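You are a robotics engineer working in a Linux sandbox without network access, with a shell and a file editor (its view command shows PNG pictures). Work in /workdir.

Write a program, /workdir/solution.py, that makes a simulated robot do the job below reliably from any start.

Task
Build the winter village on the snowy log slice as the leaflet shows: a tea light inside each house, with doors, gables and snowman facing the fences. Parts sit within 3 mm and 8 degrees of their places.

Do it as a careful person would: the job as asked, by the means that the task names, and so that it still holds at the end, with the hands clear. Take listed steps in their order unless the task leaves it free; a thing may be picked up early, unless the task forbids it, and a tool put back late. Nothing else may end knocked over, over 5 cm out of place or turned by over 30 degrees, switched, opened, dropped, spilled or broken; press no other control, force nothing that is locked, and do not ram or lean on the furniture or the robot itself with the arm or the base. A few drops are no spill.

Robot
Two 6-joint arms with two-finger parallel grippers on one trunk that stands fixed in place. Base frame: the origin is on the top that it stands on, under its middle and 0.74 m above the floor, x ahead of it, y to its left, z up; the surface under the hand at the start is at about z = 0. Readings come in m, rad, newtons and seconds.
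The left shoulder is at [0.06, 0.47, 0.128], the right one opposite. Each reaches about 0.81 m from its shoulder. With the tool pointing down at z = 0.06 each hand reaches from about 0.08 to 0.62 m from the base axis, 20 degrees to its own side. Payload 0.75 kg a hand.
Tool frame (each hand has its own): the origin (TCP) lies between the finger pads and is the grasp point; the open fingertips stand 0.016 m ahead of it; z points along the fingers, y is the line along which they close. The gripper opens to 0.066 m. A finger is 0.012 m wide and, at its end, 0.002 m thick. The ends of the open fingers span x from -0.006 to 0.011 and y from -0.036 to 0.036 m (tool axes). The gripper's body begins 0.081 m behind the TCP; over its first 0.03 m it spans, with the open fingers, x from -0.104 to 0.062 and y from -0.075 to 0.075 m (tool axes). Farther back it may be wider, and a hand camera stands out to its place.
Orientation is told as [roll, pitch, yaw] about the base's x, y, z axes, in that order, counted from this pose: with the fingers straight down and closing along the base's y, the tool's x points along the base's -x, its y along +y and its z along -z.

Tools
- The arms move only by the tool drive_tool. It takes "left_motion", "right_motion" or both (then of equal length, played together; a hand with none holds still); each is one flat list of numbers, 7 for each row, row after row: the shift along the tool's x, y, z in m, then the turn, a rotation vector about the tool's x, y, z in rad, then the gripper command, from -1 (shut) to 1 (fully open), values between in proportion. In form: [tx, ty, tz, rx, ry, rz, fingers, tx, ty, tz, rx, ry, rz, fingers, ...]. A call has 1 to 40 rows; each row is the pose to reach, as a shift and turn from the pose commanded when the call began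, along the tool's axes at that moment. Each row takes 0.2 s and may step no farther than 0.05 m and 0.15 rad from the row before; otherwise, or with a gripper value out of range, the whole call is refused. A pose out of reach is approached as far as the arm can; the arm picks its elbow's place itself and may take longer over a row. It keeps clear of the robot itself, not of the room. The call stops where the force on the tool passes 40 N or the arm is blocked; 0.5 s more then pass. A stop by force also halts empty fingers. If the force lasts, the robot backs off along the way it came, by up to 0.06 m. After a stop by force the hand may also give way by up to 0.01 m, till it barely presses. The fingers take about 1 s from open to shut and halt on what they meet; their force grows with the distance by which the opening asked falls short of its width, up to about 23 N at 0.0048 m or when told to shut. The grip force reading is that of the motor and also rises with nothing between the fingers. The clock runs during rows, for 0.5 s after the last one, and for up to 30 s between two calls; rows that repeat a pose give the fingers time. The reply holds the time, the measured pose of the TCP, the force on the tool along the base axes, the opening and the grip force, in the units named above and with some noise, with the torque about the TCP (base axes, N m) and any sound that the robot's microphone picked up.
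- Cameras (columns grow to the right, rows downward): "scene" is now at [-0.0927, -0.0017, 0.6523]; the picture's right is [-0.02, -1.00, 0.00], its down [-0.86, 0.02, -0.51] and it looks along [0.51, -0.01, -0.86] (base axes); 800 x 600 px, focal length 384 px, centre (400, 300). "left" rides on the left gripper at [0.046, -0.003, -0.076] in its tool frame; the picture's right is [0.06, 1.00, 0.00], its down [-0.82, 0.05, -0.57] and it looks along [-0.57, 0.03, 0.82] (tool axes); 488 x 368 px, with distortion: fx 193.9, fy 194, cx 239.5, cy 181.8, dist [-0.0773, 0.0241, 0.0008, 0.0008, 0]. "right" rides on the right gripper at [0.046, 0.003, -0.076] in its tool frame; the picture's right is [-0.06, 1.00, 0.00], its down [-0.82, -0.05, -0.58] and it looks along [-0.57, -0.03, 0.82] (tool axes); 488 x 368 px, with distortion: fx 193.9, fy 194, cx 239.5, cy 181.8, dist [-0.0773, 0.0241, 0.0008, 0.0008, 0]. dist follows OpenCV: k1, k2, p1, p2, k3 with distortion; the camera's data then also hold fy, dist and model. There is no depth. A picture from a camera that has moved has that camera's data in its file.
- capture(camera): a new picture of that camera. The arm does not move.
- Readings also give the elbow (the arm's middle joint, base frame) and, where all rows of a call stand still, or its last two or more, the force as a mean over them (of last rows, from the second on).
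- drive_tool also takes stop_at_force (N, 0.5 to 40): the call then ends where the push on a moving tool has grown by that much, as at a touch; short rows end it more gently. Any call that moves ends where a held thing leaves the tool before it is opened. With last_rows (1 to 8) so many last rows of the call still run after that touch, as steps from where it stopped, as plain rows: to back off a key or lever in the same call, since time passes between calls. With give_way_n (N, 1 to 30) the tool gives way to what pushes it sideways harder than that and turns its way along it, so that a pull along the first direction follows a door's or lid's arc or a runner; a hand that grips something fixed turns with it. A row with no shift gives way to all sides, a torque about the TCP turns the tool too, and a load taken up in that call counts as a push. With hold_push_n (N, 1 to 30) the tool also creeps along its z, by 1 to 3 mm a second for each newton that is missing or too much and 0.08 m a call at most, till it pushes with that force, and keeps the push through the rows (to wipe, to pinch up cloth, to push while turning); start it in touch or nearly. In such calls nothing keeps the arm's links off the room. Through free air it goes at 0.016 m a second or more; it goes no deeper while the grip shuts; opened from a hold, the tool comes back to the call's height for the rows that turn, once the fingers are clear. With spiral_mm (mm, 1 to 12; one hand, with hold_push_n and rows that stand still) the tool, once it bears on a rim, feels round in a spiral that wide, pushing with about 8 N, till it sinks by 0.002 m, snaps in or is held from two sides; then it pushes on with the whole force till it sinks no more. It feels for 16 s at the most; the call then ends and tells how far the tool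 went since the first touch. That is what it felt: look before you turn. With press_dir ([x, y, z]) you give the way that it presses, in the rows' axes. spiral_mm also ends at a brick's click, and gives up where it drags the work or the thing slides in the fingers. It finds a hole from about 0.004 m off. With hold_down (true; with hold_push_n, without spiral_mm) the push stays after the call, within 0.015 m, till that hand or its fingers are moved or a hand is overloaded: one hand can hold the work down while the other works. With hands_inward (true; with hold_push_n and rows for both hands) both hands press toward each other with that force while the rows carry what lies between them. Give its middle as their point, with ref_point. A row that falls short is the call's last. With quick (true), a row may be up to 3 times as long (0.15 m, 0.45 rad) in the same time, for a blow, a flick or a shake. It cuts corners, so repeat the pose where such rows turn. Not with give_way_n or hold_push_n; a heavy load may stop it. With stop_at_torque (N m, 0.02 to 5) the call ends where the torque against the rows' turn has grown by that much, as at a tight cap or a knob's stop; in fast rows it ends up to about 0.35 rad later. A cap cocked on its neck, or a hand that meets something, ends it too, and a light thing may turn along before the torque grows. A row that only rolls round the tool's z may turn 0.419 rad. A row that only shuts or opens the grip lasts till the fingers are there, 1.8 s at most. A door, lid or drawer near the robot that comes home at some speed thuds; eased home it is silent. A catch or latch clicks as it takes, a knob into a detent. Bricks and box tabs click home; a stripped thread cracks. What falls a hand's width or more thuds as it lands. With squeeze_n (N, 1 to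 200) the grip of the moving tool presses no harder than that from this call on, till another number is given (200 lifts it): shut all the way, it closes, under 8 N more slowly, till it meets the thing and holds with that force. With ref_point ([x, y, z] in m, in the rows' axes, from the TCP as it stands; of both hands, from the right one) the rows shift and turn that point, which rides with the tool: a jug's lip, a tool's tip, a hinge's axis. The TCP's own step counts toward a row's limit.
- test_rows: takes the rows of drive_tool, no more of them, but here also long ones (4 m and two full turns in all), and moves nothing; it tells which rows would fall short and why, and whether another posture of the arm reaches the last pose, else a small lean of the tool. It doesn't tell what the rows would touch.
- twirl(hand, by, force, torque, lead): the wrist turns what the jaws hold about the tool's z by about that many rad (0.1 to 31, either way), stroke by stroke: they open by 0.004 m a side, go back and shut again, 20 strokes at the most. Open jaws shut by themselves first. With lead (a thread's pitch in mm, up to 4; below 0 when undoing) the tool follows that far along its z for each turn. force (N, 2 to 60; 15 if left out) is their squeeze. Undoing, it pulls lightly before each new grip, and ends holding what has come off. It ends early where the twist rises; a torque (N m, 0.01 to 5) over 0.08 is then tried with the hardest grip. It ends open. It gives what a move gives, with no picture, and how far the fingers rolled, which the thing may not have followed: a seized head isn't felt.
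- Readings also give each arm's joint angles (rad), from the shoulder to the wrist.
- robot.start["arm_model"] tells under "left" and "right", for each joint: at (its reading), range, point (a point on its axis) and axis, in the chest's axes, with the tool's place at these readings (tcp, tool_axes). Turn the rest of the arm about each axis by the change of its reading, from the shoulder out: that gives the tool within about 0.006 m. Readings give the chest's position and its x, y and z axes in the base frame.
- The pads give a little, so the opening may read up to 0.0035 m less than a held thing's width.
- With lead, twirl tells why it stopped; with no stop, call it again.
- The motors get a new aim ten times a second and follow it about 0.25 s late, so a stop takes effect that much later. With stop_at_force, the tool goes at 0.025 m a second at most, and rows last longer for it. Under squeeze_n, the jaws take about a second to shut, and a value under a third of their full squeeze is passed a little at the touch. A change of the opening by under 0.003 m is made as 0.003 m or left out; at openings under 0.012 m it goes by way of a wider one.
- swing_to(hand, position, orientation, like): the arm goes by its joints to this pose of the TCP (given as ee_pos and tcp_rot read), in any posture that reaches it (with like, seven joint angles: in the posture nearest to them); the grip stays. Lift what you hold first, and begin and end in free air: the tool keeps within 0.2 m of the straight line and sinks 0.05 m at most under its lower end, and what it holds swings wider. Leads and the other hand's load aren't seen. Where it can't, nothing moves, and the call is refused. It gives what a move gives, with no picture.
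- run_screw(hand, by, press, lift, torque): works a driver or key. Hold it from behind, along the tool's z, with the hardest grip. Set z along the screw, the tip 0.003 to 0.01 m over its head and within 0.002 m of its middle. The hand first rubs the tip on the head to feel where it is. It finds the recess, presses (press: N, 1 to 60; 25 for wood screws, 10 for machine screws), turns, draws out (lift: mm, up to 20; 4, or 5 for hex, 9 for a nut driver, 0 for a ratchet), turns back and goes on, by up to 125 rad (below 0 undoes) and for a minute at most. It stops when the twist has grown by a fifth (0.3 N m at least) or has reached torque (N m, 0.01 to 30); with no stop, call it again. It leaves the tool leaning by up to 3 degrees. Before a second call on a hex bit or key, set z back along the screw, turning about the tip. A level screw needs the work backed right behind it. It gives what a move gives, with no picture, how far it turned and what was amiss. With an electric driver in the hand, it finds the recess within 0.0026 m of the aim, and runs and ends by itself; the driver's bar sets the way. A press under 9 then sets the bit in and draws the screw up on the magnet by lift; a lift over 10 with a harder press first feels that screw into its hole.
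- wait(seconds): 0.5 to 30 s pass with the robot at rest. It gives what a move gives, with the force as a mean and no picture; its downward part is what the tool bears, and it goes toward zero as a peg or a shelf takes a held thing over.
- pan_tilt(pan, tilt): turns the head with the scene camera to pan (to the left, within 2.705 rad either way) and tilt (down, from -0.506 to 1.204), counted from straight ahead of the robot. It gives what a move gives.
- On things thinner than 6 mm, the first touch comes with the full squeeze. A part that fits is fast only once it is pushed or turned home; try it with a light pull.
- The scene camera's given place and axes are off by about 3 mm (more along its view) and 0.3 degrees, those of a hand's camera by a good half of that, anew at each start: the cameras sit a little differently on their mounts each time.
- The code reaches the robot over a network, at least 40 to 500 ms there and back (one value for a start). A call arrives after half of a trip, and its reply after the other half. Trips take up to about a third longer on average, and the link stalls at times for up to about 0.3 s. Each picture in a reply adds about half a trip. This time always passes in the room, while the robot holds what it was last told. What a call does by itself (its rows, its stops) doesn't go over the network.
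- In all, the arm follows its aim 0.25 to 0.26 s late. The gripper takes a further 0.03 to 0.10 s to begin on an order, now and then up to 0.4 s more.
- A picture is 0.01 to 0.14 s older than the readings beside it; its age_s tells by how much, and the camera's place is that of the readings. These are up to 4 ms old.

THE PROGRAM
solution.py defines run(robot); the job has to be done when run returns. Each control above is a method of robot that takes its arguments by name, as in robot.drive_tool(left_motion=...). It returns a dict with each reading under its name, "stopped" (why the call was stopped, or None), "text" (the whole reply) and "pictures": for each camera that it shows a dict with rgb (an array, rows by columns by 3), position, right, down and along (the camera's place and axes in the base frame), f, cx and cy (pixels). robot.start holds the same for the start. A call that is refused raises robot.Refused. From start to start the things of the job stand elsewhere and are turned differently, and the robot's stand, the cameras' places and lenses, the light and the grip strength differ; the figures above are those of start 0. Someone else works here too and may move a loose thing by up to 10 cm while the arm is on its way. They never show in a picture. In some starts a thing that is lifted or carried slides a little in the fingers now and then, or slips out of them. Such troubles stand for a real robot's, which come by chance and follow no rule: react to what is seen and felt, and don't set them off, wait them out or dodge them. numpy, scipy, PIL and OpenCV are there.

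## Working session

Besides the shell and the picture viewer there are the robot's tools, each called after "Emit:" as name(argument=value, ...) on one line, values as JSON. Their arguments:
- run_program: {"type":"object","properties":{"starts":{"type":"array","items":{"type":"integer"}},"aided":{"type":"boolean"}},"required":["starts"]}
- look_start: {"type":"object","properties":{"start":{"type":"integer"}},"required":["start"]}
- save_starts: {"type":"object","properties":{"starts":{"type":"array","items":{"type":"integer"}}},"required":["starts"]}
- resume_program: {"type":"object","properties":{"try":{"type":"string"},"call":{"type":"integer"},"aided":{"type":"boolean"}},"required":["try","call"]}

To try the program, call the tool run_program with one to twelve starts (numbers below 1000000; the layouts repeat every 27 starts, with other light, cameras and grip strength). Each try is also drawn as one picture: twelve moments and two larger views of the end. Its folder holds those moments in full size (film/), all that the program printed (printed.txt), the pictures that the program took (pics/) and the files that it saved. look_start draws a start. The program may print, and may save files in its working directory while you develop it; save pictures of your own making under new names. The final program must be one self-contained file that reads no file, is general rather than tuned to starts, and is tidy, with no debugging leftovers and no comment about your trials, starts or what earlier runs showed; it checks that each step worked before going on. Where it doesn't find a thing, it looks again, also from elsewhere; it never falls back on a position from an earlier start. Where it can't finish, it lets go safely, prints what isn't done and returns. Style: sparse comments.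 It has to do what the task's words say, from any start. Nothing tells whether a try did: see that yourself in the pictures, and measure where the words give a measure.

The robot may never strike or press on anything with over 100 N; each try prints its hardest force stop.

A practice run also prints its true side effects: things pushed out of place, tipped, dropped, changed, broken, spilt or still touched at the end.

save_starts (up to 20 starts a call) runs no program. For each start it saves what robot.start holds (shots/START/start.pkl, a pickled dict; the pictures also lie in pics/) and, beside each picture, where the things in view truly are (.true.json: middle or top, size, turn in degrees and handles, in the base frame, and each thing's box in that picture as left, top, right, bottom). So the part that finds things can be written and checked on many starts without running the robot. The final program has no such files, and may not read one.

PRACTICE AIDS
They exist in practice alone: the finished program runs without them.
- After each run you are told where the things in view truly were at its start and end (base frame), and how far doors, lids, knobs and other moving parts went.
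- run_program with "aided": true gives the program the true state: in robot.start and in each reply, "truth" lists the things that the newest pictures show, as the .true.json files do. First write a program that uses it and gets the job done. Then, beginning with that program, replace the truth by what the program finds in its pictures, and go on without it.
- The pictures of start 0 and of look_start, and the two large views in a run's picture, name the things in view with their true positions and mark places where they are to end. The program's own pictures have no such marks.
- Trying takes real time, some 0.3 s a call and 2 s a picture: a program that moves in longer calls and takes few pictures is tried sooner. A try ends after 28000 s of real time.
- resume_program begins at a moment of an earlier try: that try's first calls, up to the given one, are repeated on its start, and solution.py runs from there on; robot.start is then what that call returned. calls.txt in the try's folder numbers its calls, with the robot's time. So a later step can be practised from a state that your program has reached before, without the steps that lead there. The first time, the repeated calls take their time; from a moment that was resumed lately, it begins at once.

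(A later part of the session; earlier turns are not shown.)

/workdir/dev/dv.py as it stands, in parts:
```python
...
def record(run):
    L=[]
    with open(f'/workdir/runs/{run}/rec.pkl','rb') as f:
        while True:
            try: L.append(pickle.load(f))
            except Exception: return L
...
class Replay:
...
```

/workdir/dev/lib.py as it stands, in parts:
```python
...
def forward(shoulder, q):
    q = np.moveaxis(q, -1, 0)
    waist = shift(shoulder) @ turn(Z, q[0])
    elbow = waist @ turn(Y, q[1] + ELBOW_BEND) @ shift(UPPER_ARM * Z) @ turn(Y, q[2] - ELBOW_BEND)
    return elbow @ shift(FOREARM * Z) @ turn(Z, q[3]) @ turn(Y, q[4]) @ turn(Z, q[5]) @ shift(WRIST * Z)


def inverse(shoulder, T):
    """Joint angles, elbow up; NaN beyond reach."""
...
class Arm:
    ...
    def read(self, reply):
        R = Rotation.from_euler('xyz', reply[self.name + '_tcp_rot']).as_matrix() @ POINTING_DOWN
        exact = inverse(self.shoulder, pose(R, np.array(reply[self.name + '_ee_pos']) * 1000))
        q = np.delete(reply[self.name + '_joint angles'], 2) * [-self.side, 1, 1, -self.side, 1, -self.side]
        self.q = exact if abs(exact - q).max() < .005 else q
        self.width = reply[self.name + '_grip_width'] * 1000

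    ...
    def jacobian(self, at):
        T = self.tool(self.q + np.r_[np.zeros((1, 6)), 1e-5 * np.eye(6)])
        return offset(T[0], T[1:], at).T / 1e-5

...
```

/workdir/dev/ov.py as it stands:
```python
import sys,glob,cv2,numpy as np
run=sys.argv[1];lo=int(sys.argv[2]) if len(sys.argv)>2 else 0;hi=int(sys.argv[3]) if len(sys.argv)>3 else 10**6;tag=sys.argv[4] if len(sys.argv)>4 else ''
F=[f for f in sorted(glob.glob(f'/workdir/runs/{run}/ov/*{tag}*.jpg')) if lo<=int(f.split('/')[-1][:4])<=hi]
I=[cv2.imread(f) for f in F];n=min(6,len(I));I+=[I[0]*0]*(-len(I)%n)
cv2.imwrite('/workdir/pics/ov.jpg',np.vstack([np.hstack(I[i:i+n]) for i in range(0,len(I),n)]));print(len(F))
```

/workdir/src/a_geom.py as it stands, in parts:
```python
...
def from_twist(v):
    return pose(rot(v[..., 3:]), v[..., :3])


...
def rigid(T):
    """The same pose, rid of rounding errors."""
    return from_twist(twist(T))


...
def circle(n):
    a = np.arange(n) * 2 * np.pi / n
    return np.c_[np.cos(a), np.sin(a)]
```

```bash
cd /workdir/dev && export OMP_NUM_THREADS=1 OPENBLAS_NUM_THREADS=1 && cat > f6.py <<'E'
from dv import *
import sys
def series(run,name):
    L=record(run);a=Arm(Replay(run),name);C=forward(a.shoulder,a.q);out=[];qp=a.q
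    for i,(n,k,r,dt) in enumerate(L):
        if n=='drive_tool' and name+'_motion' in k and not isinstance(r,str):
            rows=np.reshape(k[name+'_motion'],(-1,7));C=rigid(C@from_twist(np.r_[rows[-1,:3]*1000,rows[-1,3:6]]));a.read(r)
            J=a.jacobian(np.zeros(3));w=np.r_[r[name+'_wrist_force'],r[name+'_torque']];tau=J[:3].T@w[:3]/1000+J[3:].T@w[3:]
            out.append((i,inverse(a.shoulder,C),a.q,tau,len(rows)))
    return [np.array(x) for x in zip(*out)]
if __name__=='__main__':
    L=record('012_start3');print(L[87][2]['text'].split('\n')[-3:])
    I,A,Q,T,N=series('012_start1','left');np.set_printoptions(precision=1,linewidth=200,formatter={'float':lambda x:f'{x:6.1f}'})
    for n in range(len(I)):
        if 208<=I[n]<=237: print(I[n],N[n],'dq',(Q[n]-Q[n-1])*1e3,'aim-q',(A[n]-Q[n])*1e3,'tau*100',T[n]*100)
E
python f6.py; cd ..; python dev/ov.py 012_start1 560 640
```

```text
['chest position: [-0.0, 0.0001, 0.128]', 'chest axes: [[1.0, 0.0, 0.0], [0.0, 1.0, 0.0], [0.0, 0.0, 1.0]]', 'head pan, tilt: [0.047, 1.159]']
208 4 dq [   9.5  -41.0   64.5  -41.4  -57.0   40.8] aim-q [   2.6  -42.1    9.3  -14.5   -5.3    8.5] tau*100 [  36.2   13.4 -115.6   -3.5  -98.3   -2.4]
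209 2 dq [   0.3    4.5    4.8  -11.8    3.6   11.8] aim-q [   2.4    2.1    4.5   -8.3    3.5    0.7] tau*100 [  30.1  -24.1   20.9   12.4   18.4    0.9]
211 1 dq [  -0.1    2.9   -2.0   13.6    3.9  -20.5] aim-q [   2.4   -0.8    6.5  -15.1  -11.1    5.6] tau*100 [ -38.2  105.5  137.3    2.5   81.0   -1.9]
212 1 dq [   0.0    1.3   -2.4  -11.4   -9.3   11.6] aim-q [   2.4   -2.1    8.9  -15.5   -9.3    6.8] tau*100 [ -31.8  -51.6  -24.0   -9.3    7.0   -0.8]
213 1 dq [   0.5   -0.9    2.7   -0.4   -0.8   -4.8] aim-q [   1.9   -1.2    6.2   -8.7    0.7    2.4] tau*100 [ -34.0   17.6   27.4   -5.7   15.1   -0.6]
214 1 dq [  -0.6    0.6   -0.9    4.7    1.7    4.8] aim-q [   2.5   -1.7    7.1  -13.5    1.3    6.6] tau*100 [ -52.0  -51.5  -32.9  -15.8   -9.1   -0.2]
215 1 dq [   0.3   -0.5    1.4   -0.9   -0.6   -3.2] aim-q [   2.2   -1.2    5.7  -12.6    1.9   -2.1] tau*100 [ -64.8  -99.3  -82.8  -25.6  -30.2    0.1]
216 4 dq [   0.1    4.9    1.5   -4.2   -6.2   -2.9] aim-q [   0.7   16.6    2.3   -7.7   -2.1    3.1] tau*100 [ -27.5 -341.7 -122.1  -28.2   23.2    4.4]
217 1 dq [  -0.7    1.4   -2.9    2.2   10.5   -2.7] aim-q [   1.5  -21.0    6.7  -14.1  -11.2    2.9] tau*100 [   8.5  -13.7    4.0   -0.1    9.9    0.4]
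219 4 dq [   0.0   -2.1  -14.5    7.6   17.9   -2.0] aim-q [  -2.2  -48.7    7.5   -9.9   -8.5    6.8] tau*100 [  18.6  106.6   53.5   10.5   -3.0   -0.0]
221 1 dq [  -1.7   -2.6   -0.4    1.0  -11.3   -0.7] aim-q [  -0.6  -46.1    8.0  -15.9   -5.8   12.0] tau*100 [  72.7   52.0  -42.3   17.0  -52.6    1.2]
222 1 dq [  -0.4   -0.6   -0.3    1.1    5.6    2.8] aim-q [  -0.1  -45.5    8.3  -11.2    1.1    9.2] tau*100 [  68.6   74.6   -0.4   16.6  -39.7   -1.6]
223 1 dq [   0.6   -0.3   -0.9   -0.4   10.6    1.8] aim-q [  -0.7  -45.2    9.2   -7.9   -7.4    7.4] tau*100 [ -12.3   79.1   67.5    6.0   22.2   -1.3]
224 1 dq [  -0.1    0.0   -0.4   -1.0   -4.0    2.3] aim-q [  -0.6  -45.2    9.6   -6.8  -16.0    5.1] tau*100 [  82.4   96.6   38.6   27.1   -5.7    1.2]
225 1 dq [   0.2    0.0   -1.4    2.8  -10.5   -1.7] aim-q [  -0.8  -45.3   10.9   -6.4   -8.6    0.9] tau*100 [  73.9   37.3  -69.8    9.5  -71.9    1.0]
226 6 dq [  -1.3   14.4   -0.8    0.8   -3.1   -3.2] aim-q [   0.9   11.4   13.8   -8.8  -10.3    6.4] tau*100 [-128.4 -397.7  -18.7  -38.6  139.4    4.9]
227 1 dq [  -0.3    0.1   -0.2    0.2    0.0   -0.3] aim-q [  -0.2  -24.7   13.3   -8.1   -6.1    3.5] tau*100 [  21.2 -230.0 -186.4  -24.1  -70.1    1.5]
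229 4 dq [  -0.1  -15.5   13.0   -0.7    5.8   -0.4] aim-q [   5.3  -43.7   10.0  -19.4    3.3   14.9] tau*100 [   0.8   34.9  -88.0   -5.2  -91.3    1.7]
231 1 dq [   1.9   -0.6    2.0   -0.5    0.4    7.4] aim-q [   3.4  -43.2    8.0  -11.9   -9.7    7.5] tau*100 [  19.4   65.7  -22.0    3.6  -36.9   -0.3]
232 1 dq [  -0.4   -0.5    0.9    0.7   -4.8   -2.2] aim-q [   3.8  -42.7    7.1  -18.2  -14.1    9.7] tau*100 [  -8.7  113.2   38.8    5.5   -4.4    1.6]
233 1 dq [   0.7    0.1    0.2  -10.7  -14.3    3.6] aim-q [   3.1  -42.8    6.9   -9.7   -5.4    6.0] tau*100 [  37.8   46.6  -54.5    6.1  -58.5    2.1]
234 1 dq [   1.0    0.7   -1.6    8.0   10.4    1.2] aim-q [   2.1  -43.5    8.5   -8.7   -1.8    4.9] tau*100 [  39.3   89.8    9.3    9.5  -34.0   -4.3]
235 1 dq [   0.2   -1.2    2.4   -6.6   -2.4    1.4] aim-q [   1.9  -42.3    6.1  -10.2    0.6    3.5] tau*100 [  80.6   64.0  -34.2   19.1  -62.9    0.4]
236 5 dq [  -0.2   10.8   -4.1    2.0   -1.1   -1.4] aim-q [   3.7   12.6    8.6  -10.7   -8.2    7.2] tau*100 [  -7.9 -360.5  -62.6  -12.0   88.5    3.4]
237 1 dq [   0.0    0.2    0.3   -1.2    0.3    2.6] aim-q [   3.5  -22.4    4.2   -7.5   -2.1    3.3] tau*100 [ -21.6  -52.4  -22.1  -12.8   -4.4   -2.9]
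20
```

View /workdir/pics/ov.jpg

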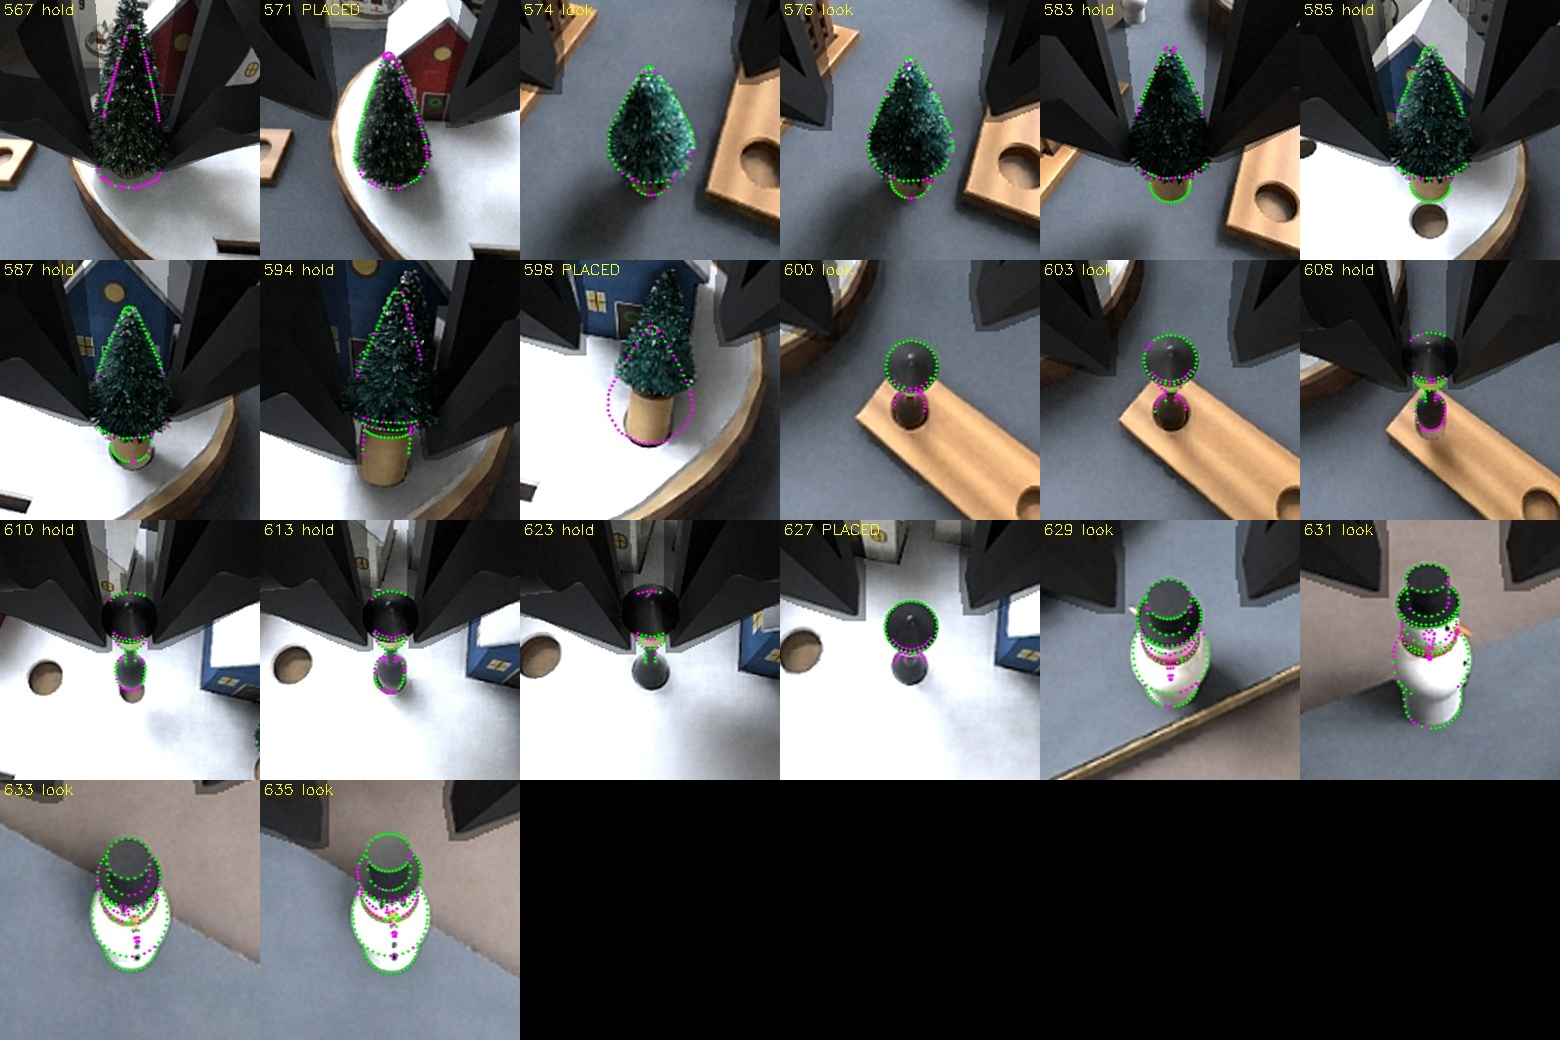

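```bash
cd /workdir/dev && export OMP_NUM_THREADS=1 OPENBLAS_NUM_THREADS=1 && cat > f7.py <<'E'
from f6 import *
import re
L=record('012_start3');print(re.findall(r'.*out of reach.*',L[87][2]['text']))
for run in ('012_start1','012_start2'):
    L=record(run);log=open(f'../runs/{run}/log.txt').read();arms={n:Arm(Replay(run),n) for n in ('left','right')};o=[]
    for m in re.finditer(r'\[(\d+)\] lower (\S+) (\S+) (\S+)',log):
        i=int(m[1])-1;name=[k for k in L[i][1] if 'motion' in k][0][:-7];a=arms[name];a.read(L[i][2]);J=a.jacobian(np.zeros(3))
        prev=[L[k][2][name+'_wrist_force'] for k in range(i-4,i) if L[k][0]=='drive_tool']
        o.append((float(m[3])-float(m[4]),-J[2,1],*L[i][2][name+'_wrist_force'],np.array(prev)[-1,2],L[i+1][2][name+'_wrist_force'][2]))
    o=np.array(o);print(run,len(o));print(o[np.argsort(o[:,0])][::3].round(1))
    for name in arms:
        I,A,Q,T,N=series(run,name);F=np.array([L[i][2][name+'_wrist_force'] for i in I]);st={int(m[1])-1 for m in re.finditer(r'\[(\d+)\] settle',log)}
        k=np.array([i in st for i in I]);print(name,'free F mean',F[k].mean(0),'sd',F[k].std(0),'step sd',np.diff(F,axis=0)[k[1:]&k[:-1]].std(0)/1.41)
E
python f7.py
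```

```text
["left hand out of reach, approached as far as the arm can: row 1 (row 1: the arm would meet the robot's body; short by 0.006 m and 0.0 rad)"]
012_start1 47
[[ -4.2 474.1  -2.4  -3.7  11.8   0.2   8.6]
 [  1.6 408.    1.1   0.8   1.3   1.9   8.7]
 [  2.2 424.9  -0.1   2.    4.7   8.    2.6]
 [  3.  481.3  -1.9   3.7   6.3   0.3  13. ]
 [  4.6 563.3  -0.9  -0.1   7.    0.1  11.2]
 [  4.9 622.8  -3.2   4.4   3.3  -0.9   4.5]
 [  5.7 609.   -3.6   4.4   2.3  -0.3   4.6]
 [  6.5 425.9  -1.5  -3.5   8.8   1.1   3.8]
 [  7.4 480.8  -4.3   6.8   8.6   1.1   2.2]
 [  8.1 509.6  -1.2   0.8   7.    1.4   0.7]
 [  8.4 624.6  -4.9   8.5   7.7   0.2  -1. ]
 [  9.  623.9  -2.4   3.8   5.1  -1.6  -1.6]
 [  9.1 625.8  -6.8   8.9   7.1  -0.8   3.4]
 [  9.3 624.4  -3.5   6.7   6.5  -1.4   0.7]
 [  9.7 623.6  -4.    6.7   4.5   3.3   2.5]
 [  9.8 577.   -1.9  -1.1   9.    6.1   3.2]]
left free F mean [ 0.33 -0.53  0.08] sd [1.62 2.28 1.2 ] step sd [1.11 1.65 0.74]
right free F mean [0.56 0.62 0.67] sd [1.25 1.9  0.97] step sd [0.95 1.26 0.76]
012_start2 50
[[ -6.4 547.   -3.2  -3.5   9.8  -1.5   6.7]
 [  0.8 516.5  -0.2  -0.5   1.4   0.1   7.7]
 [  3.  566.5  -0.3   0.9   0.5  -0.7   6.9]
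 [  3.2 513.6  -1.   -3.4   4.9   2.7   5.6]
 [  3.8 607.2  -4.3   3.9   1.5   0.5   4.8]
 [  4.4 478.1  -2.1  -1.7   5.9   0.8  11.2]
 [  5.5 428.1  -1.1  -2.9  10.3   7.6   5.4]
 [  6.3 616.2  -1.4  -5.9   4.8   1.7   6.5]
 [  7.4 564.2  -3.7   4.    8.1   0.4   4.4]
 [  7.8 515.8  -3.    1.4   3.8  -1.1   0.2]
 [  8.  628.8   0.2  -1.1   5.4  -1.9   2. ]
 [  8.4 564.4  -2.2   4.5   2.7  -0.7   0.5]
 [  8.8 629.   -1.3   2.1   9.5   5.   -0.8]
 [  9.3 626.1  -2.6  -4.7   4.4   1.7   0.3]
 [  9.6 616.5  -2.1  -6.8   7.2   5.4   3.2]
 [  9.9 565.   -3.6   3.5   7.4   2.6   5.5]
 [ 10.  581.7  -2.3  -3.4   7.6   5.5   3.1]]
left free F mean [ 0.28 -0.45  0.02] sd [1.97 2.9  1.12] step sd [1.5  2.21 0.93]
right free F mean [0.1  0.09 0.63] sd [1.15 1.47 0.99] step sd [1.03 1.43 0.75]
```

```bash
cd /workdir/dev && export OMP_NUM_THREADS=1 OPENBLAS_NUM_THREADS=1 && cat > f8.py <<'E'
from f6 import *
import re
W=260;im=np.full((2*W,6*W,3),255,np.uint8);k=W/2/30
for row,run in enumerate(sys.argv[1:3]):
    log=open(f'../runs/{run}/log.txt').read();bad={int(m[1])-1+d for m in re.finditer(r'\[(\d+)\] lower',log) for d in range(0,4)}
    for name,col in (('left',(255,0,0)),('right',(0,0,255))):
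        I,A,Q,T,N=series(run,name);ok=np.array([i not in bad for i in I]);S=A-Q
        for n in range(1,len(I)):
            near=ok&(abs(Q-Q[n]).max(1)<.09)&(abs(I-I[n])<70)
            if not ok[n] or near.sum()<6 or abs(Q[n]-Q[n-1]).max()>.05: continue
            c=(np.percentile(S[near],90,axis=0)+np.percentile(S[near],10,axis=0))/2;c[1]=-sag(Q[n])[1]
            for j in range(6):
                x,y=(A[n,j]-Q[n-1,j]-c[j])*1e3,(Q[n,j]-Q[n-1,j])*1e3;s=k/2 if j==1 else k
                if max(abs(x),abs(y))*s<W/2: cv2.circle(im,(int(W*j+W/2+x*s),int(W*row+W/2-y*s)),1,col,-1)
for r in range(2):
  for j in range(6):
    cv2.rectangle(im,(W*j,W*r),(W*j+W,W*r+W),(0,0,0));cv2.line(im,(W*j,W*r+W),(W*j+W,W*r),(0,160,0))
    for t in range(-20,21,10): im[W*r:W*r+W:5,int(W*j+W/2+t*k)]=100
cv2.imwrite('/workdir/pics/a.jpg',im)
E
python f8.py 012_start1 012_start2
```

```text
(no output)
```

View /workdir/pics/a.jpg

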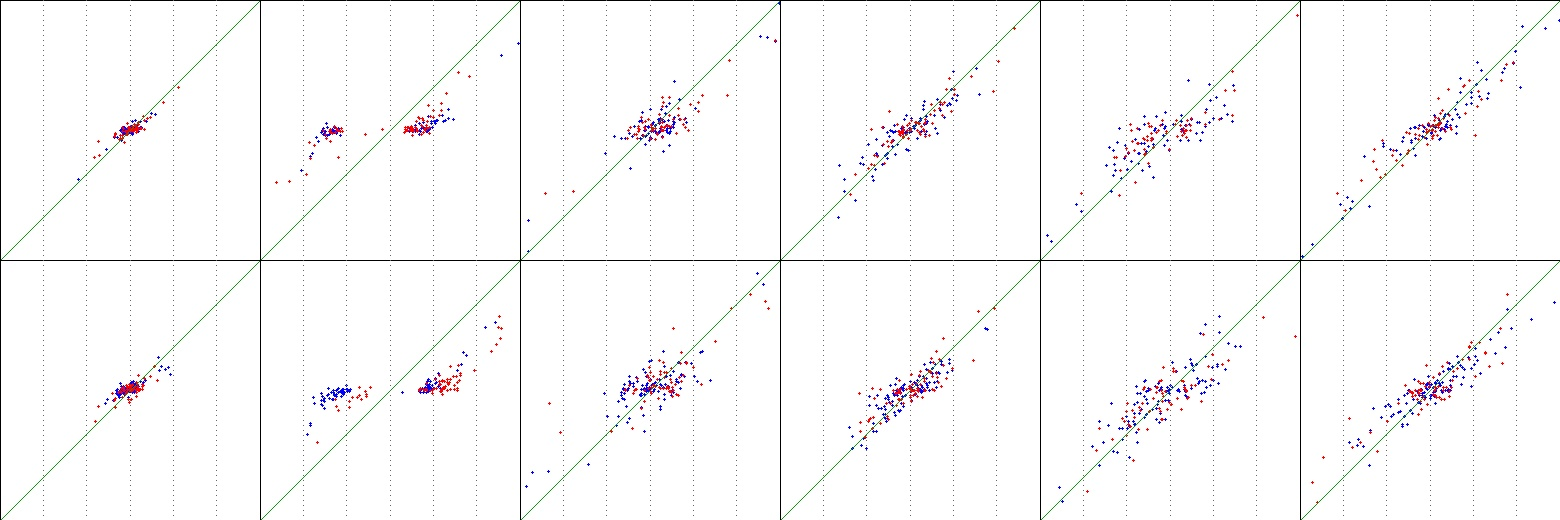

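```bash
cd /workdir; ls; wc -l src/*.py; cat src/a_geom.py src/b_models.py
```

```text
build.py
dev
pics
runs
shots
solution.py
src
start0
summ.py
tab.py
  100 src/a_geom.py
  248 src/b_models.py
  365 src/c_vision.py
  186 src/d_arm.py
  103 src/e_space.py
  149 src/f_grasp.py
  116 src/g_scene.py
  348 src/h_job.py
 1615 total
"""Builds the winter village on the log slice. Lengths are in mm, angles in rad."""
import itertools
from collections import Counter
from functools import cached_property

import cv2
import numpy as np
from scipy.optimize import least_squares
from scipy.spatial.transform import Rotation

DEG = np.pi / 180
X, Y, Z = np.eye(3)
RANDOM = np.random.default_rng(0)


# ---------------------------------------------------------------- rigid motions

def pose(R=np.eye(3), p=(0, 0, 0)):
    R, p = np.asarray(R, float), np.asarray(p, float)
    T = np.zeros(np.broadcast_shapes(R.shape[:-2], p.shape[:-1]) + (4, 4))
    T[..., :3, :3], T[..., :3, 3], T[..., 3, 3] = R, p, 1
    return T


def rot(v):
    v = np.asarray(v, float)
    return Rotation.from_rotvec(v.reshape(-1, 3)).as_matrix().reshape(v.shape + (3,))


def turn(axis, angle):
    return pose(rot(np.multiply.outer(angle, axis)))


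def shift(p):
    return pose(p=p)


def inv(T):
    R = np.swapaxes(T[..., :3, :3], -1, -2)
    return pose(R, -(R @ T[..., :3, 3:])[..., 0])


def apply(T, P):
    return P @ np.swapaxes(T[..., :3, :3], -1, -2) + T[..., None, :3, 3]


def point(T, p):
    return T[..., :3, :3] @ p + T[..., :3, 3]


def from_twist(v):
    return pose(rot(v[..., 3:]), v[..., :3])


def twist(T):
    return np.r_[T[:3, 3], Rotation.from_matrix(T[:3, :3]).as_rotvec()]


def rigid(T):
    """The same pose, rid of rounding errors."""
    return from_twist(twist(T))


def offset(A, B, at):
    """How a point of frame A has to shift, and the frame to turn, to get to B."""
    R = B[..., :3, :3] @ np.swapaxes(A[..., :3, :3], -1, -2)
    return np.concatenate([point(B, at) - point(A, at), Rotation.from_matrix(R).as_rotvec()], -1)


def norm(v):
    return np.linalg.norm(v, axis=-1)


def unit(v):
    return v / np.maximum(norm(v), 1e-9)[..., None]


def spread(*s):
    """Standard deviations of a twist: three in mm, three in degrees."""
    return np.r_[s[:3], np.multiply(s[3:], DEG)]


def tilt_of(T):
    return np.arccos(np.clip(T[..., 2, 2], -1, 1))


def yaw_of(T):
    return np.arctan2(T[..., 1, 0] - T[..., 0, 1], T[..., 0, 0] + T[..., 1, 1])


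def facing(direction):
    """The least turn that takes z to this direction."""
    return turn(unit(np.cross(Z, direction) + 1e-8 * X), np.arccos(np.clip(direction[2], -1, 1)))


def circle(n):
    a = np.arange(n) * 2 * np.pi / n
    return np.c_[np.cos(a), np.sin(a)]


# ---------------------------------------------------------------- shapes

(BOARD, TABLE, WHITE, CREAM, SNOW, RED, BLUE, YELLOW, BLACK, BARK, RUST, WOOD, HOLE, FIR, TEAL, GREEN, ORANGE, DARK,
 OTHER) = range(19)

# In log units: brightness, red over blue and green over both; their spreads; the slopes between them.
PALETTE = np.float32([
    [4.8, -.112, -.004, .28, .034, .014, -.06, -.012, 0], [4.7, .162, -.011, .42, .048, .015, -.05, -.02, 0],
    [5.45, .012, .003, .38, .044, .014, -.046, -.013, .07], [5.1, .092, .02, .42, .04, .014, -.054, -.007, .1],
    [5.8, .005, -.004, .26, .04, .015, -.05, -.018, 0], [4.35, .78, -.345, .42, .19, .046, -.155, .013, -.37],
    [4.5, -.55, -.012, .42, .19, .028, .06, .007, -.04], [5.1, .52, .125, .4, .15, .036, -.11, .014, .25],
    [4, 0, -.01, .32, .08, .02, 0, 0, 0], [4.2, .235, -.034, .32, .085, .018, .1, 0, -.03],
    [4.6, .49, -.036, .3, .075, .016, -.09, 0, .066], [5.05, .41, .023, .42, .13, .021, -.077, 0, .077],
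    [5.25, .31, .03, .38, .08, .015, .066, .01, .138], [4.2, -.039, .144, .42, .05, .056, 0, -.022, -.14],
    [4.3, -.33, .225, .5, .13, .03, -.1, -.025, -.457], [4.7, -.39, .3, .35, .1, .025, -.2, -.033, -.44],
    [5, .7, 0, .38, .2, .04, 0, 0, 0], [4, .22, .04, .3, .13, .08, 0, .04, -.2], [4.6, 0, 0, 1, .4, .2, 0, 0, 0]])
BOARD_RGB = np.array([100, 107, 115])
TELLING = np.float32([{YELLOW: 2.5, BLACK: .5}.get(material, 1) for material in range(len(PALETTE))])
SCATTER = np.arange(1, 301)[:, None] * [.7548777, .5698403] % 1
DIRECTIONS = (turn(Z, np.arange(140) * 2.399963) @ turn(Y, np.arccos(np.linspace(.993, -.993, 140))))[:, :3, 2]


def cast(quads, rays):
    """Depth and index of the nearest face on each ray from the origin."""
    normal = np.cross(quads[:, 2] - quads[:, 0], quads[:, 3] - quads[:, 1])
    offset = (normal * quads[:, 0]).sum(1)
    front = np.flatnonzero(offset < 0)
    if not len(front) or not len(rays):
        return np.full(len(rays), np.inf), np.zeros(len(rays), int)
    q, rays = quads[front], rays.astype(np.float32)
    sides = np.cross(q, np.roll(q, -1, 1)).astype(np.float32)
    near = rays @ (normal[front] / offset[front, None]).astype(np.float32).T
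    for k in range(4):
        near *= rays @ sides[:, k].T <= 0
    best = near.argmax(1)
    near = near[np.arange(len(rays)), best]
    return np.where(near > 0, 1 / np.maximum(near, 1e-9), np.inf), front[best]


class Mesh:
    """Quads with their material and, for painted marks, the material beneath."""

    def __init__(self, *groups, trust=1.):
        self.trust = trust
        faces = [f for g in groups for f in g]
        self.quads = np.array([f[0] for f in faces], float)
        self.material = np.array([f[1] for f in faces])
        self.beneath = np.array([f[2] for f in faces])
        self.corners = np.unique(self.quads.reshape(-1, 3).round(2), axis=0)
        self.centre = (self.corners.min(0) + self.corners.max(0)) / 2
        self.radius = norm(self.corners - self.centre).max()
        self.normal = unit(np.cross(self.quads[:, 2] - self.quads[:, 0], self.quads[:, 3] - self.quads[:, 1]))
        self.solid = self.quads[self.beneath < 0]

    @cached_property
    def edges(self):
        """Directed edges: their ends, their face, the face across them and whether they show face-on."""
        owner = {}
        for f, quad in enumerate(self.quads.round(2).tolist()):
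            for a, b in zip(quad, quad[1:] + quad[:1]):
                if a != b:
                    owner[tuple(a), tuple(b)] = f
        face = np.array(list(owner.values()))
        twin = np.array([owner.get((b, a), -1) for a, b in owner])
        crease = (self.normal[face] * self.normal[twin]).sum(1) < .7
        sharp = (twin < 0) | (face < twin) & (crease | (self.material[face] != self.material[twin]))
        return np.array(list(owner)), face, twin, sharp

    @cached_property
    def skin(self):
        """Points all over the surface, some 3 mm apart."""
        points = []
        for a, b, c, d in self.solid:
            u = np.linspace(0, 1, 2 + int(max(norm(b - a), norm(c - d)) / 2.5))[:, None, None]
            v = np.linspace(0, 1, 2 + int(max(norm(d - a), norm(c - b)) / 2.5))[:, None]
            points.append(((1 - v) * (a + u * (b - a)) + v * (d + u * (c - d))).reshape(-1, 3))
        return thinned(np.concatenate([self.corners] + points), 2)

    @cached_property
    def looks(self):
        """From each of the directions: evenly spread points that show, their materials and the area in view."""
        points, materials, areas = [], [], []
        for direction in DIRECTIONS:
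            eye = shift(self.centre + 900 * direction) @ facing(-direction)
            quads = apply(inv(eye), self.quads)
            flat_view = (quads[..., :2] / quads[..., 2:]).reshape(-1, 2)
            rays = level(flat_view.min(0) + SCATTER * np.ptp(flat_view, axis=0), 1)
            depth, face = cast(quads, rays)
            hit = np.resize(np.flatnonzero(depth < np.inf), 72)
            points.append(apply(eye, rays[hit] * depth[hit, None]))
            materials.append(self.material[face[hit]])
            areas.append((depth < np.inf).mean() * np.ptp(flat_view, axis=0).prod() * 900 ** 2)
        return np.float32(points), np.array(materials), np.array(areas)


def thinned(points, cell):
    return points[np.unique(np.floor(points / cell), axis=0, return_index=True)[1]]


def moved(faces, T):
    return [(apply(T, np.array(q, float)), m, b) for q, m, b in faces]


def around(faces, quarters):
    return [f for k in quarters for f in moved(faces, turn(Z, k * np.pi / 2))]


def skinned(rings, materials):
    """Faces between successive anticlockwise rings."""
    return [(np.array([a[i - 1], a[i], b[i], b[i - 1]]), m, -1)
            for a, b, m in zip(rings, rings[1:], materials) for i in range(len(a))]


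def flat(ring, material, beneath=-1):
    return [([ring[0], ring[i], ring[i + 1], ring[min(i + 2, len(ring) - 1)]], material, beneath)
            for i in range(1, len(ring) - 1, 2)]


def level(outline, z):
    return np.c_[outline, np.full(len(outline), z)]


SQUARE = np.array([[1., 1], [-1, 1], [-1, -1], [1, -1]])
ROUND = circle(20) * 1.008
OVAL = circle(12) * 1.02


def loft(outline, material, *profile):
    """A body whose outline is scaled along (size, height[, material from there on]) steps."""
    materials = list(itertools.accumulate(profile, lambda m, p: p[2] if len(p) > 2 else m, initial=material))[1:]
    rings = [level(outline * p[0], p[1]) for p in profile]
    faces = skinned(rings, materials)
    if (rings[0] != rings[-1]).any():
        faces += flat(rings[0][::-1], material) + flat(rings[-1], materials[-1])
    return faces


def block(material, x, y, z, top=None):
    outline = SQUARE * np.r_[np.diff(x), np.diff(y)] / 2 + [np.mean(x), np.mean(y)]
    return loft(outline, material, (1, z[0]), (1, z[1], material if top is None else top))


def upright(outline, x):
    """An anticlockwise (y, z) outline on the plane at x."""
    return np.c_[np.full(len(outline), x), outline]


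def plate(outline, half, material, face=None):
    rings = [upright(outline, -half), upright(outline, half)]
    face = material if face is None else face
    return skinned(rings, [material]) + flat(rings[0][::-1], face) + flat(rings[1], face)


def mark(outline, size, at, x, material, beneath):
    return flat(upright(outline * size + at, x + .05), material, beneath)


def ball(radius, height, angles):
    return [(radius * np.cos(a * DEG), height + radius * np.sin(a * DEG)) for a in angles]


def house_mesh(colour):
    def windows(y):
        return [f for s in (-y, y) for f in mark(OVAL if colour == CREAM else SQUARE, (5.2, 5.8), (s, 27.7), 24, YELLOW, colour)]
    return Mesh(loft(SQUARE, colour, (21, 0), (24, 0), (24, 46), (21, 46), (21, 0)), around(windows(9.6), (0, 1, 3)),
                around(windows(15.4) + mark(SQUARE, (6.5, 13), (0, 16), 24, DARK, colour), [2]))


def roof_mesh(colour):
    slab = plate(np.array([[27.8, 6], [29.3, 7.8], [0, 39.5], [0, 36.3]]), 25.5, WHITE)
    return Mesh(loft(SQUARE, WOOD, (20.4, 0), (20.4, 6)), plate(np.array([[-27.5, 6], [27.5, 6], [0, 36]]), 25, WHITE, colour),
                around(slab + mark(OVAL, (5, 5), (0, 17), 25, YELLOW, colour), (0, 2)))


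def fir_mesh(colour, radius, height):
    return Mesh(loft(ROUND, WOOD, (8, 0), (8, 17.5)),
                loft(OVAL, colour, (.7 * radius, 21), (radius, 25), (.6 * radius, .5 * height + 12), (1.5, height)), trust=.5)


def snowman_mesh():
    nose = moved(loft(circle(6), ORANGE, (1.8, 7.5), (.4, 16.5)), shift([0, 0, 42]) @ turn(Y, -np.pi / 2))
    return Mesh(nose, loft(ROUND, WHITE, (10, 0), *ball(12.7, 22.5, (-38, -12, 12, 36, 56)), (7.1, 34, RED), (8.8, 34.5),
                           (8.8, 36), (7, 36.6, WHITE), *ball(8.7, 42, (-12, 10)), (7.7, 46, BLACK), (9.3, 46.1),
                           (9.3, 47.5), (6.2, 47.6), (6.2, 57)))


def fence_mesh():
    picket = loft(SQUARE, RUST, ((2, 3), 11), ((2, 3), 30.5), ((2, .1), 34))
    picket = [(q, WOOD if np.cross(q[2] - q[0], q[3] - q[1])[2] > 1 else m, b) for q, m, b in picket]
    return Mesh(block(RUST, (-2, 2), (-28, 28), (0, 11)), *[moved(picket, shift(y * Y)) for y in range(-25, 26, 10)],
                *[block(RUST, (-1.9, 1.9), (-22, 22), z) for z in ((14.5, 18), (25, 28))])


MESHES = {
    'tea light': Mesh(loft(ROUND, WHITE, (17.5, 0), (17.5, 20)),
                      loft(OVAL, YELLOW, (2, 22), (3.7, 26), (3.4, 30), (1, 36))),
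    'red house': house_mesh(RED), 'white house': house_mesh(CREAM), 'blue house': house_mesh(BLUE),
    'red roof': roof_mesh(RED), 'white roof': roof_mesh(CREAM), 'blue roof': roof_mesh(BLUE),
    'tower': Mesh(loft(SQUARE, CREAM, (13, 0), (13, 84.5)), loft(SQUARE, WOOD, (5, 84.5), (5, 91)),
                  around(mark(OVAL, (7, 7), (0, 74), 13, BLUE, CREAM)
                         + mark(OVAL, (4.2, 7.5), (0, 50), 13, YELLOW, CREAM), range(4))),
    'spire': Mesh(loft(SQUARE, DARK, (14.5, 0), (14.5, 12, GREEN), (7, 21), (.8, 52)),
                  loft(OVAL, YELLOW, *ball(2.4, 54.5, (-70, -25, 25, 70)))),
    'green fir': fir_mesh(FIR, 18, 85), 'teal fir': fir_mesh(TEAL, 14.5, 62),
    'lamp': Mesh(loft(OVAL, BLACK, (6.9, 0), (6.9, 13), (2, 22), (2, 51), (5.5, 53, YELLOW), (7.5, 68, BLACK), (8.5, 68.1),
                      (.5, 75))),
    'snowman': snowman_mesh(), 'fence': fence_mesh(),
}

# The slice's frame is at the middle of its top; x points away from the fences.
SLICE_SIZE, SLICE_HEIGHT, CHAMFER, BOARD_HEIGHT, RACK_HEIGHT = np.array([110, 155]), 30, 1.6, 12, 20
RECESSES = {
    'red': ((20, 88), SQUARE * 24.6), 'white': ((60, 12), SQUARE * 24.6), 'blue': ((18, -94), SQUARE * 24.6),
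    'tower': ((68, -42), SQUARE * 13.5), 'back': ((76, 68), ROUND * 8.5), 'left': ((-36, 112), ROUND * 8.5),
    'right': ((-42, -108), ROUND * 8.5), 'lamp': ((-16, -30), ROUND * 7.5), 'snowman': ((-20, 22), ROUND * 10.5),
    'left slot': ((-72, 48), SQUARE * (2.55, 28.6)), 'right slot': ((-72, -48), SQUARE * (2.55, 28.6)),
}
SNOW_LINE = circle(36) * SLICE_SIZE * (.97 + .022 * circle(36)[:, :1])
SLICE = Mesh(loft(circle(36) * SLICE_SIZE + [2, 0], BARK, (1, -SLICE_HEIGHT), (1, -CHAMFER, WOOD)),
             flat(level(SNOW_LINE, 0), SNOW, WOOD), trust=.03)
HOLES = Mesh(*[flat(level(outline + at, .05 - CHAMFER), HOLE, SNOW) for at, outline in RECESSES.values()])

# The board's frame is on the table, under the middle of the slice's place.
BOARD_X, BOARD_Y = (-170, 150), (-400, 400)
RACKS = (((-132, -108), (-383, -217)), ((-28, 8), (-288, -188)), ((-38, -2), (187, 223)), ((-28, 8), (257, 293)))
BOARD_MESH = Mesh(block(WOOD, BOARD_X, BOARD_Y, (0, BOARD_HEIGHT), BOARD), *[block(WOOD, *r, (BOARD_HEIGHT, RACK_HEIGHT)) for r in RACKS], trust=.5)

LEAFLET = Mesh(moved(block(WHITE, (0, 3), (-215, 215), (0, 304)), shift([173, 0, 0]) @ turn(Y, 24 * DEG)), trust=0)
TABLE_MESH = Mesh(block(TABLE, (-430, 350), (-640, 630), (-5, 0)), trust=0)
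ARM_BASES = Mesh(*[moved(loft(OVAL, OTHER, (104, 0), (104, 22), (80, 23), (80, 95), (60, 100), (60, 200)), shift([60, y, 0]))
                   for y in (-470, 470)], loft(OVAL, OTHER, (48, 0), (48, 20), (26, 25), (26, 300)))

# The hand, in the tool's frame; PAD is the middle of the finger pads.
FINGER = Mesh(skinned([np.array([[x1, y1, z], [x0, y1, z], [x0, 0, z], [x1, 0, z]]) for z, x0, x1, y1 in (
    (-81, -25, 21, 24), (-56, -33, 31, 24), (-40, -28, 22, 23), (-20, -18, 14, 17), (0, -9, 11, 9), (16.5, -2, 8, 2))],
    [OTHER] * 5))
HAND = Mesh(block(OTHER, (-38, 25), (-75, 75), (-110, -81)), block(OTHER, (30, 62), (-22, 22), (-110, -70)),
            block(OTHER, (-115, -30), (-27, 27), (-145, -95)), block(OTHER, (-38, 38), (-38, 38), (-230, -110)))
FINGER_POINTS = np.r_[thinned(FINGER.skin[FINGER.skin[:, 2] > -10], 4), thinned(FINGER.skin, 9), FINGER.corners]
HAND_POINTS = np.r_[thinned(HAND.skin, 18), HAND.corners]
PAD, OPEN = np.array([3, 0, 10.5]), 66


def both(finger, width):
    one = finger + np.multiply.outer(width, Y / 2)[..., None, :]
    return np.concatenate([one, one * [1, -1, 1]], np.ndim(width))
```

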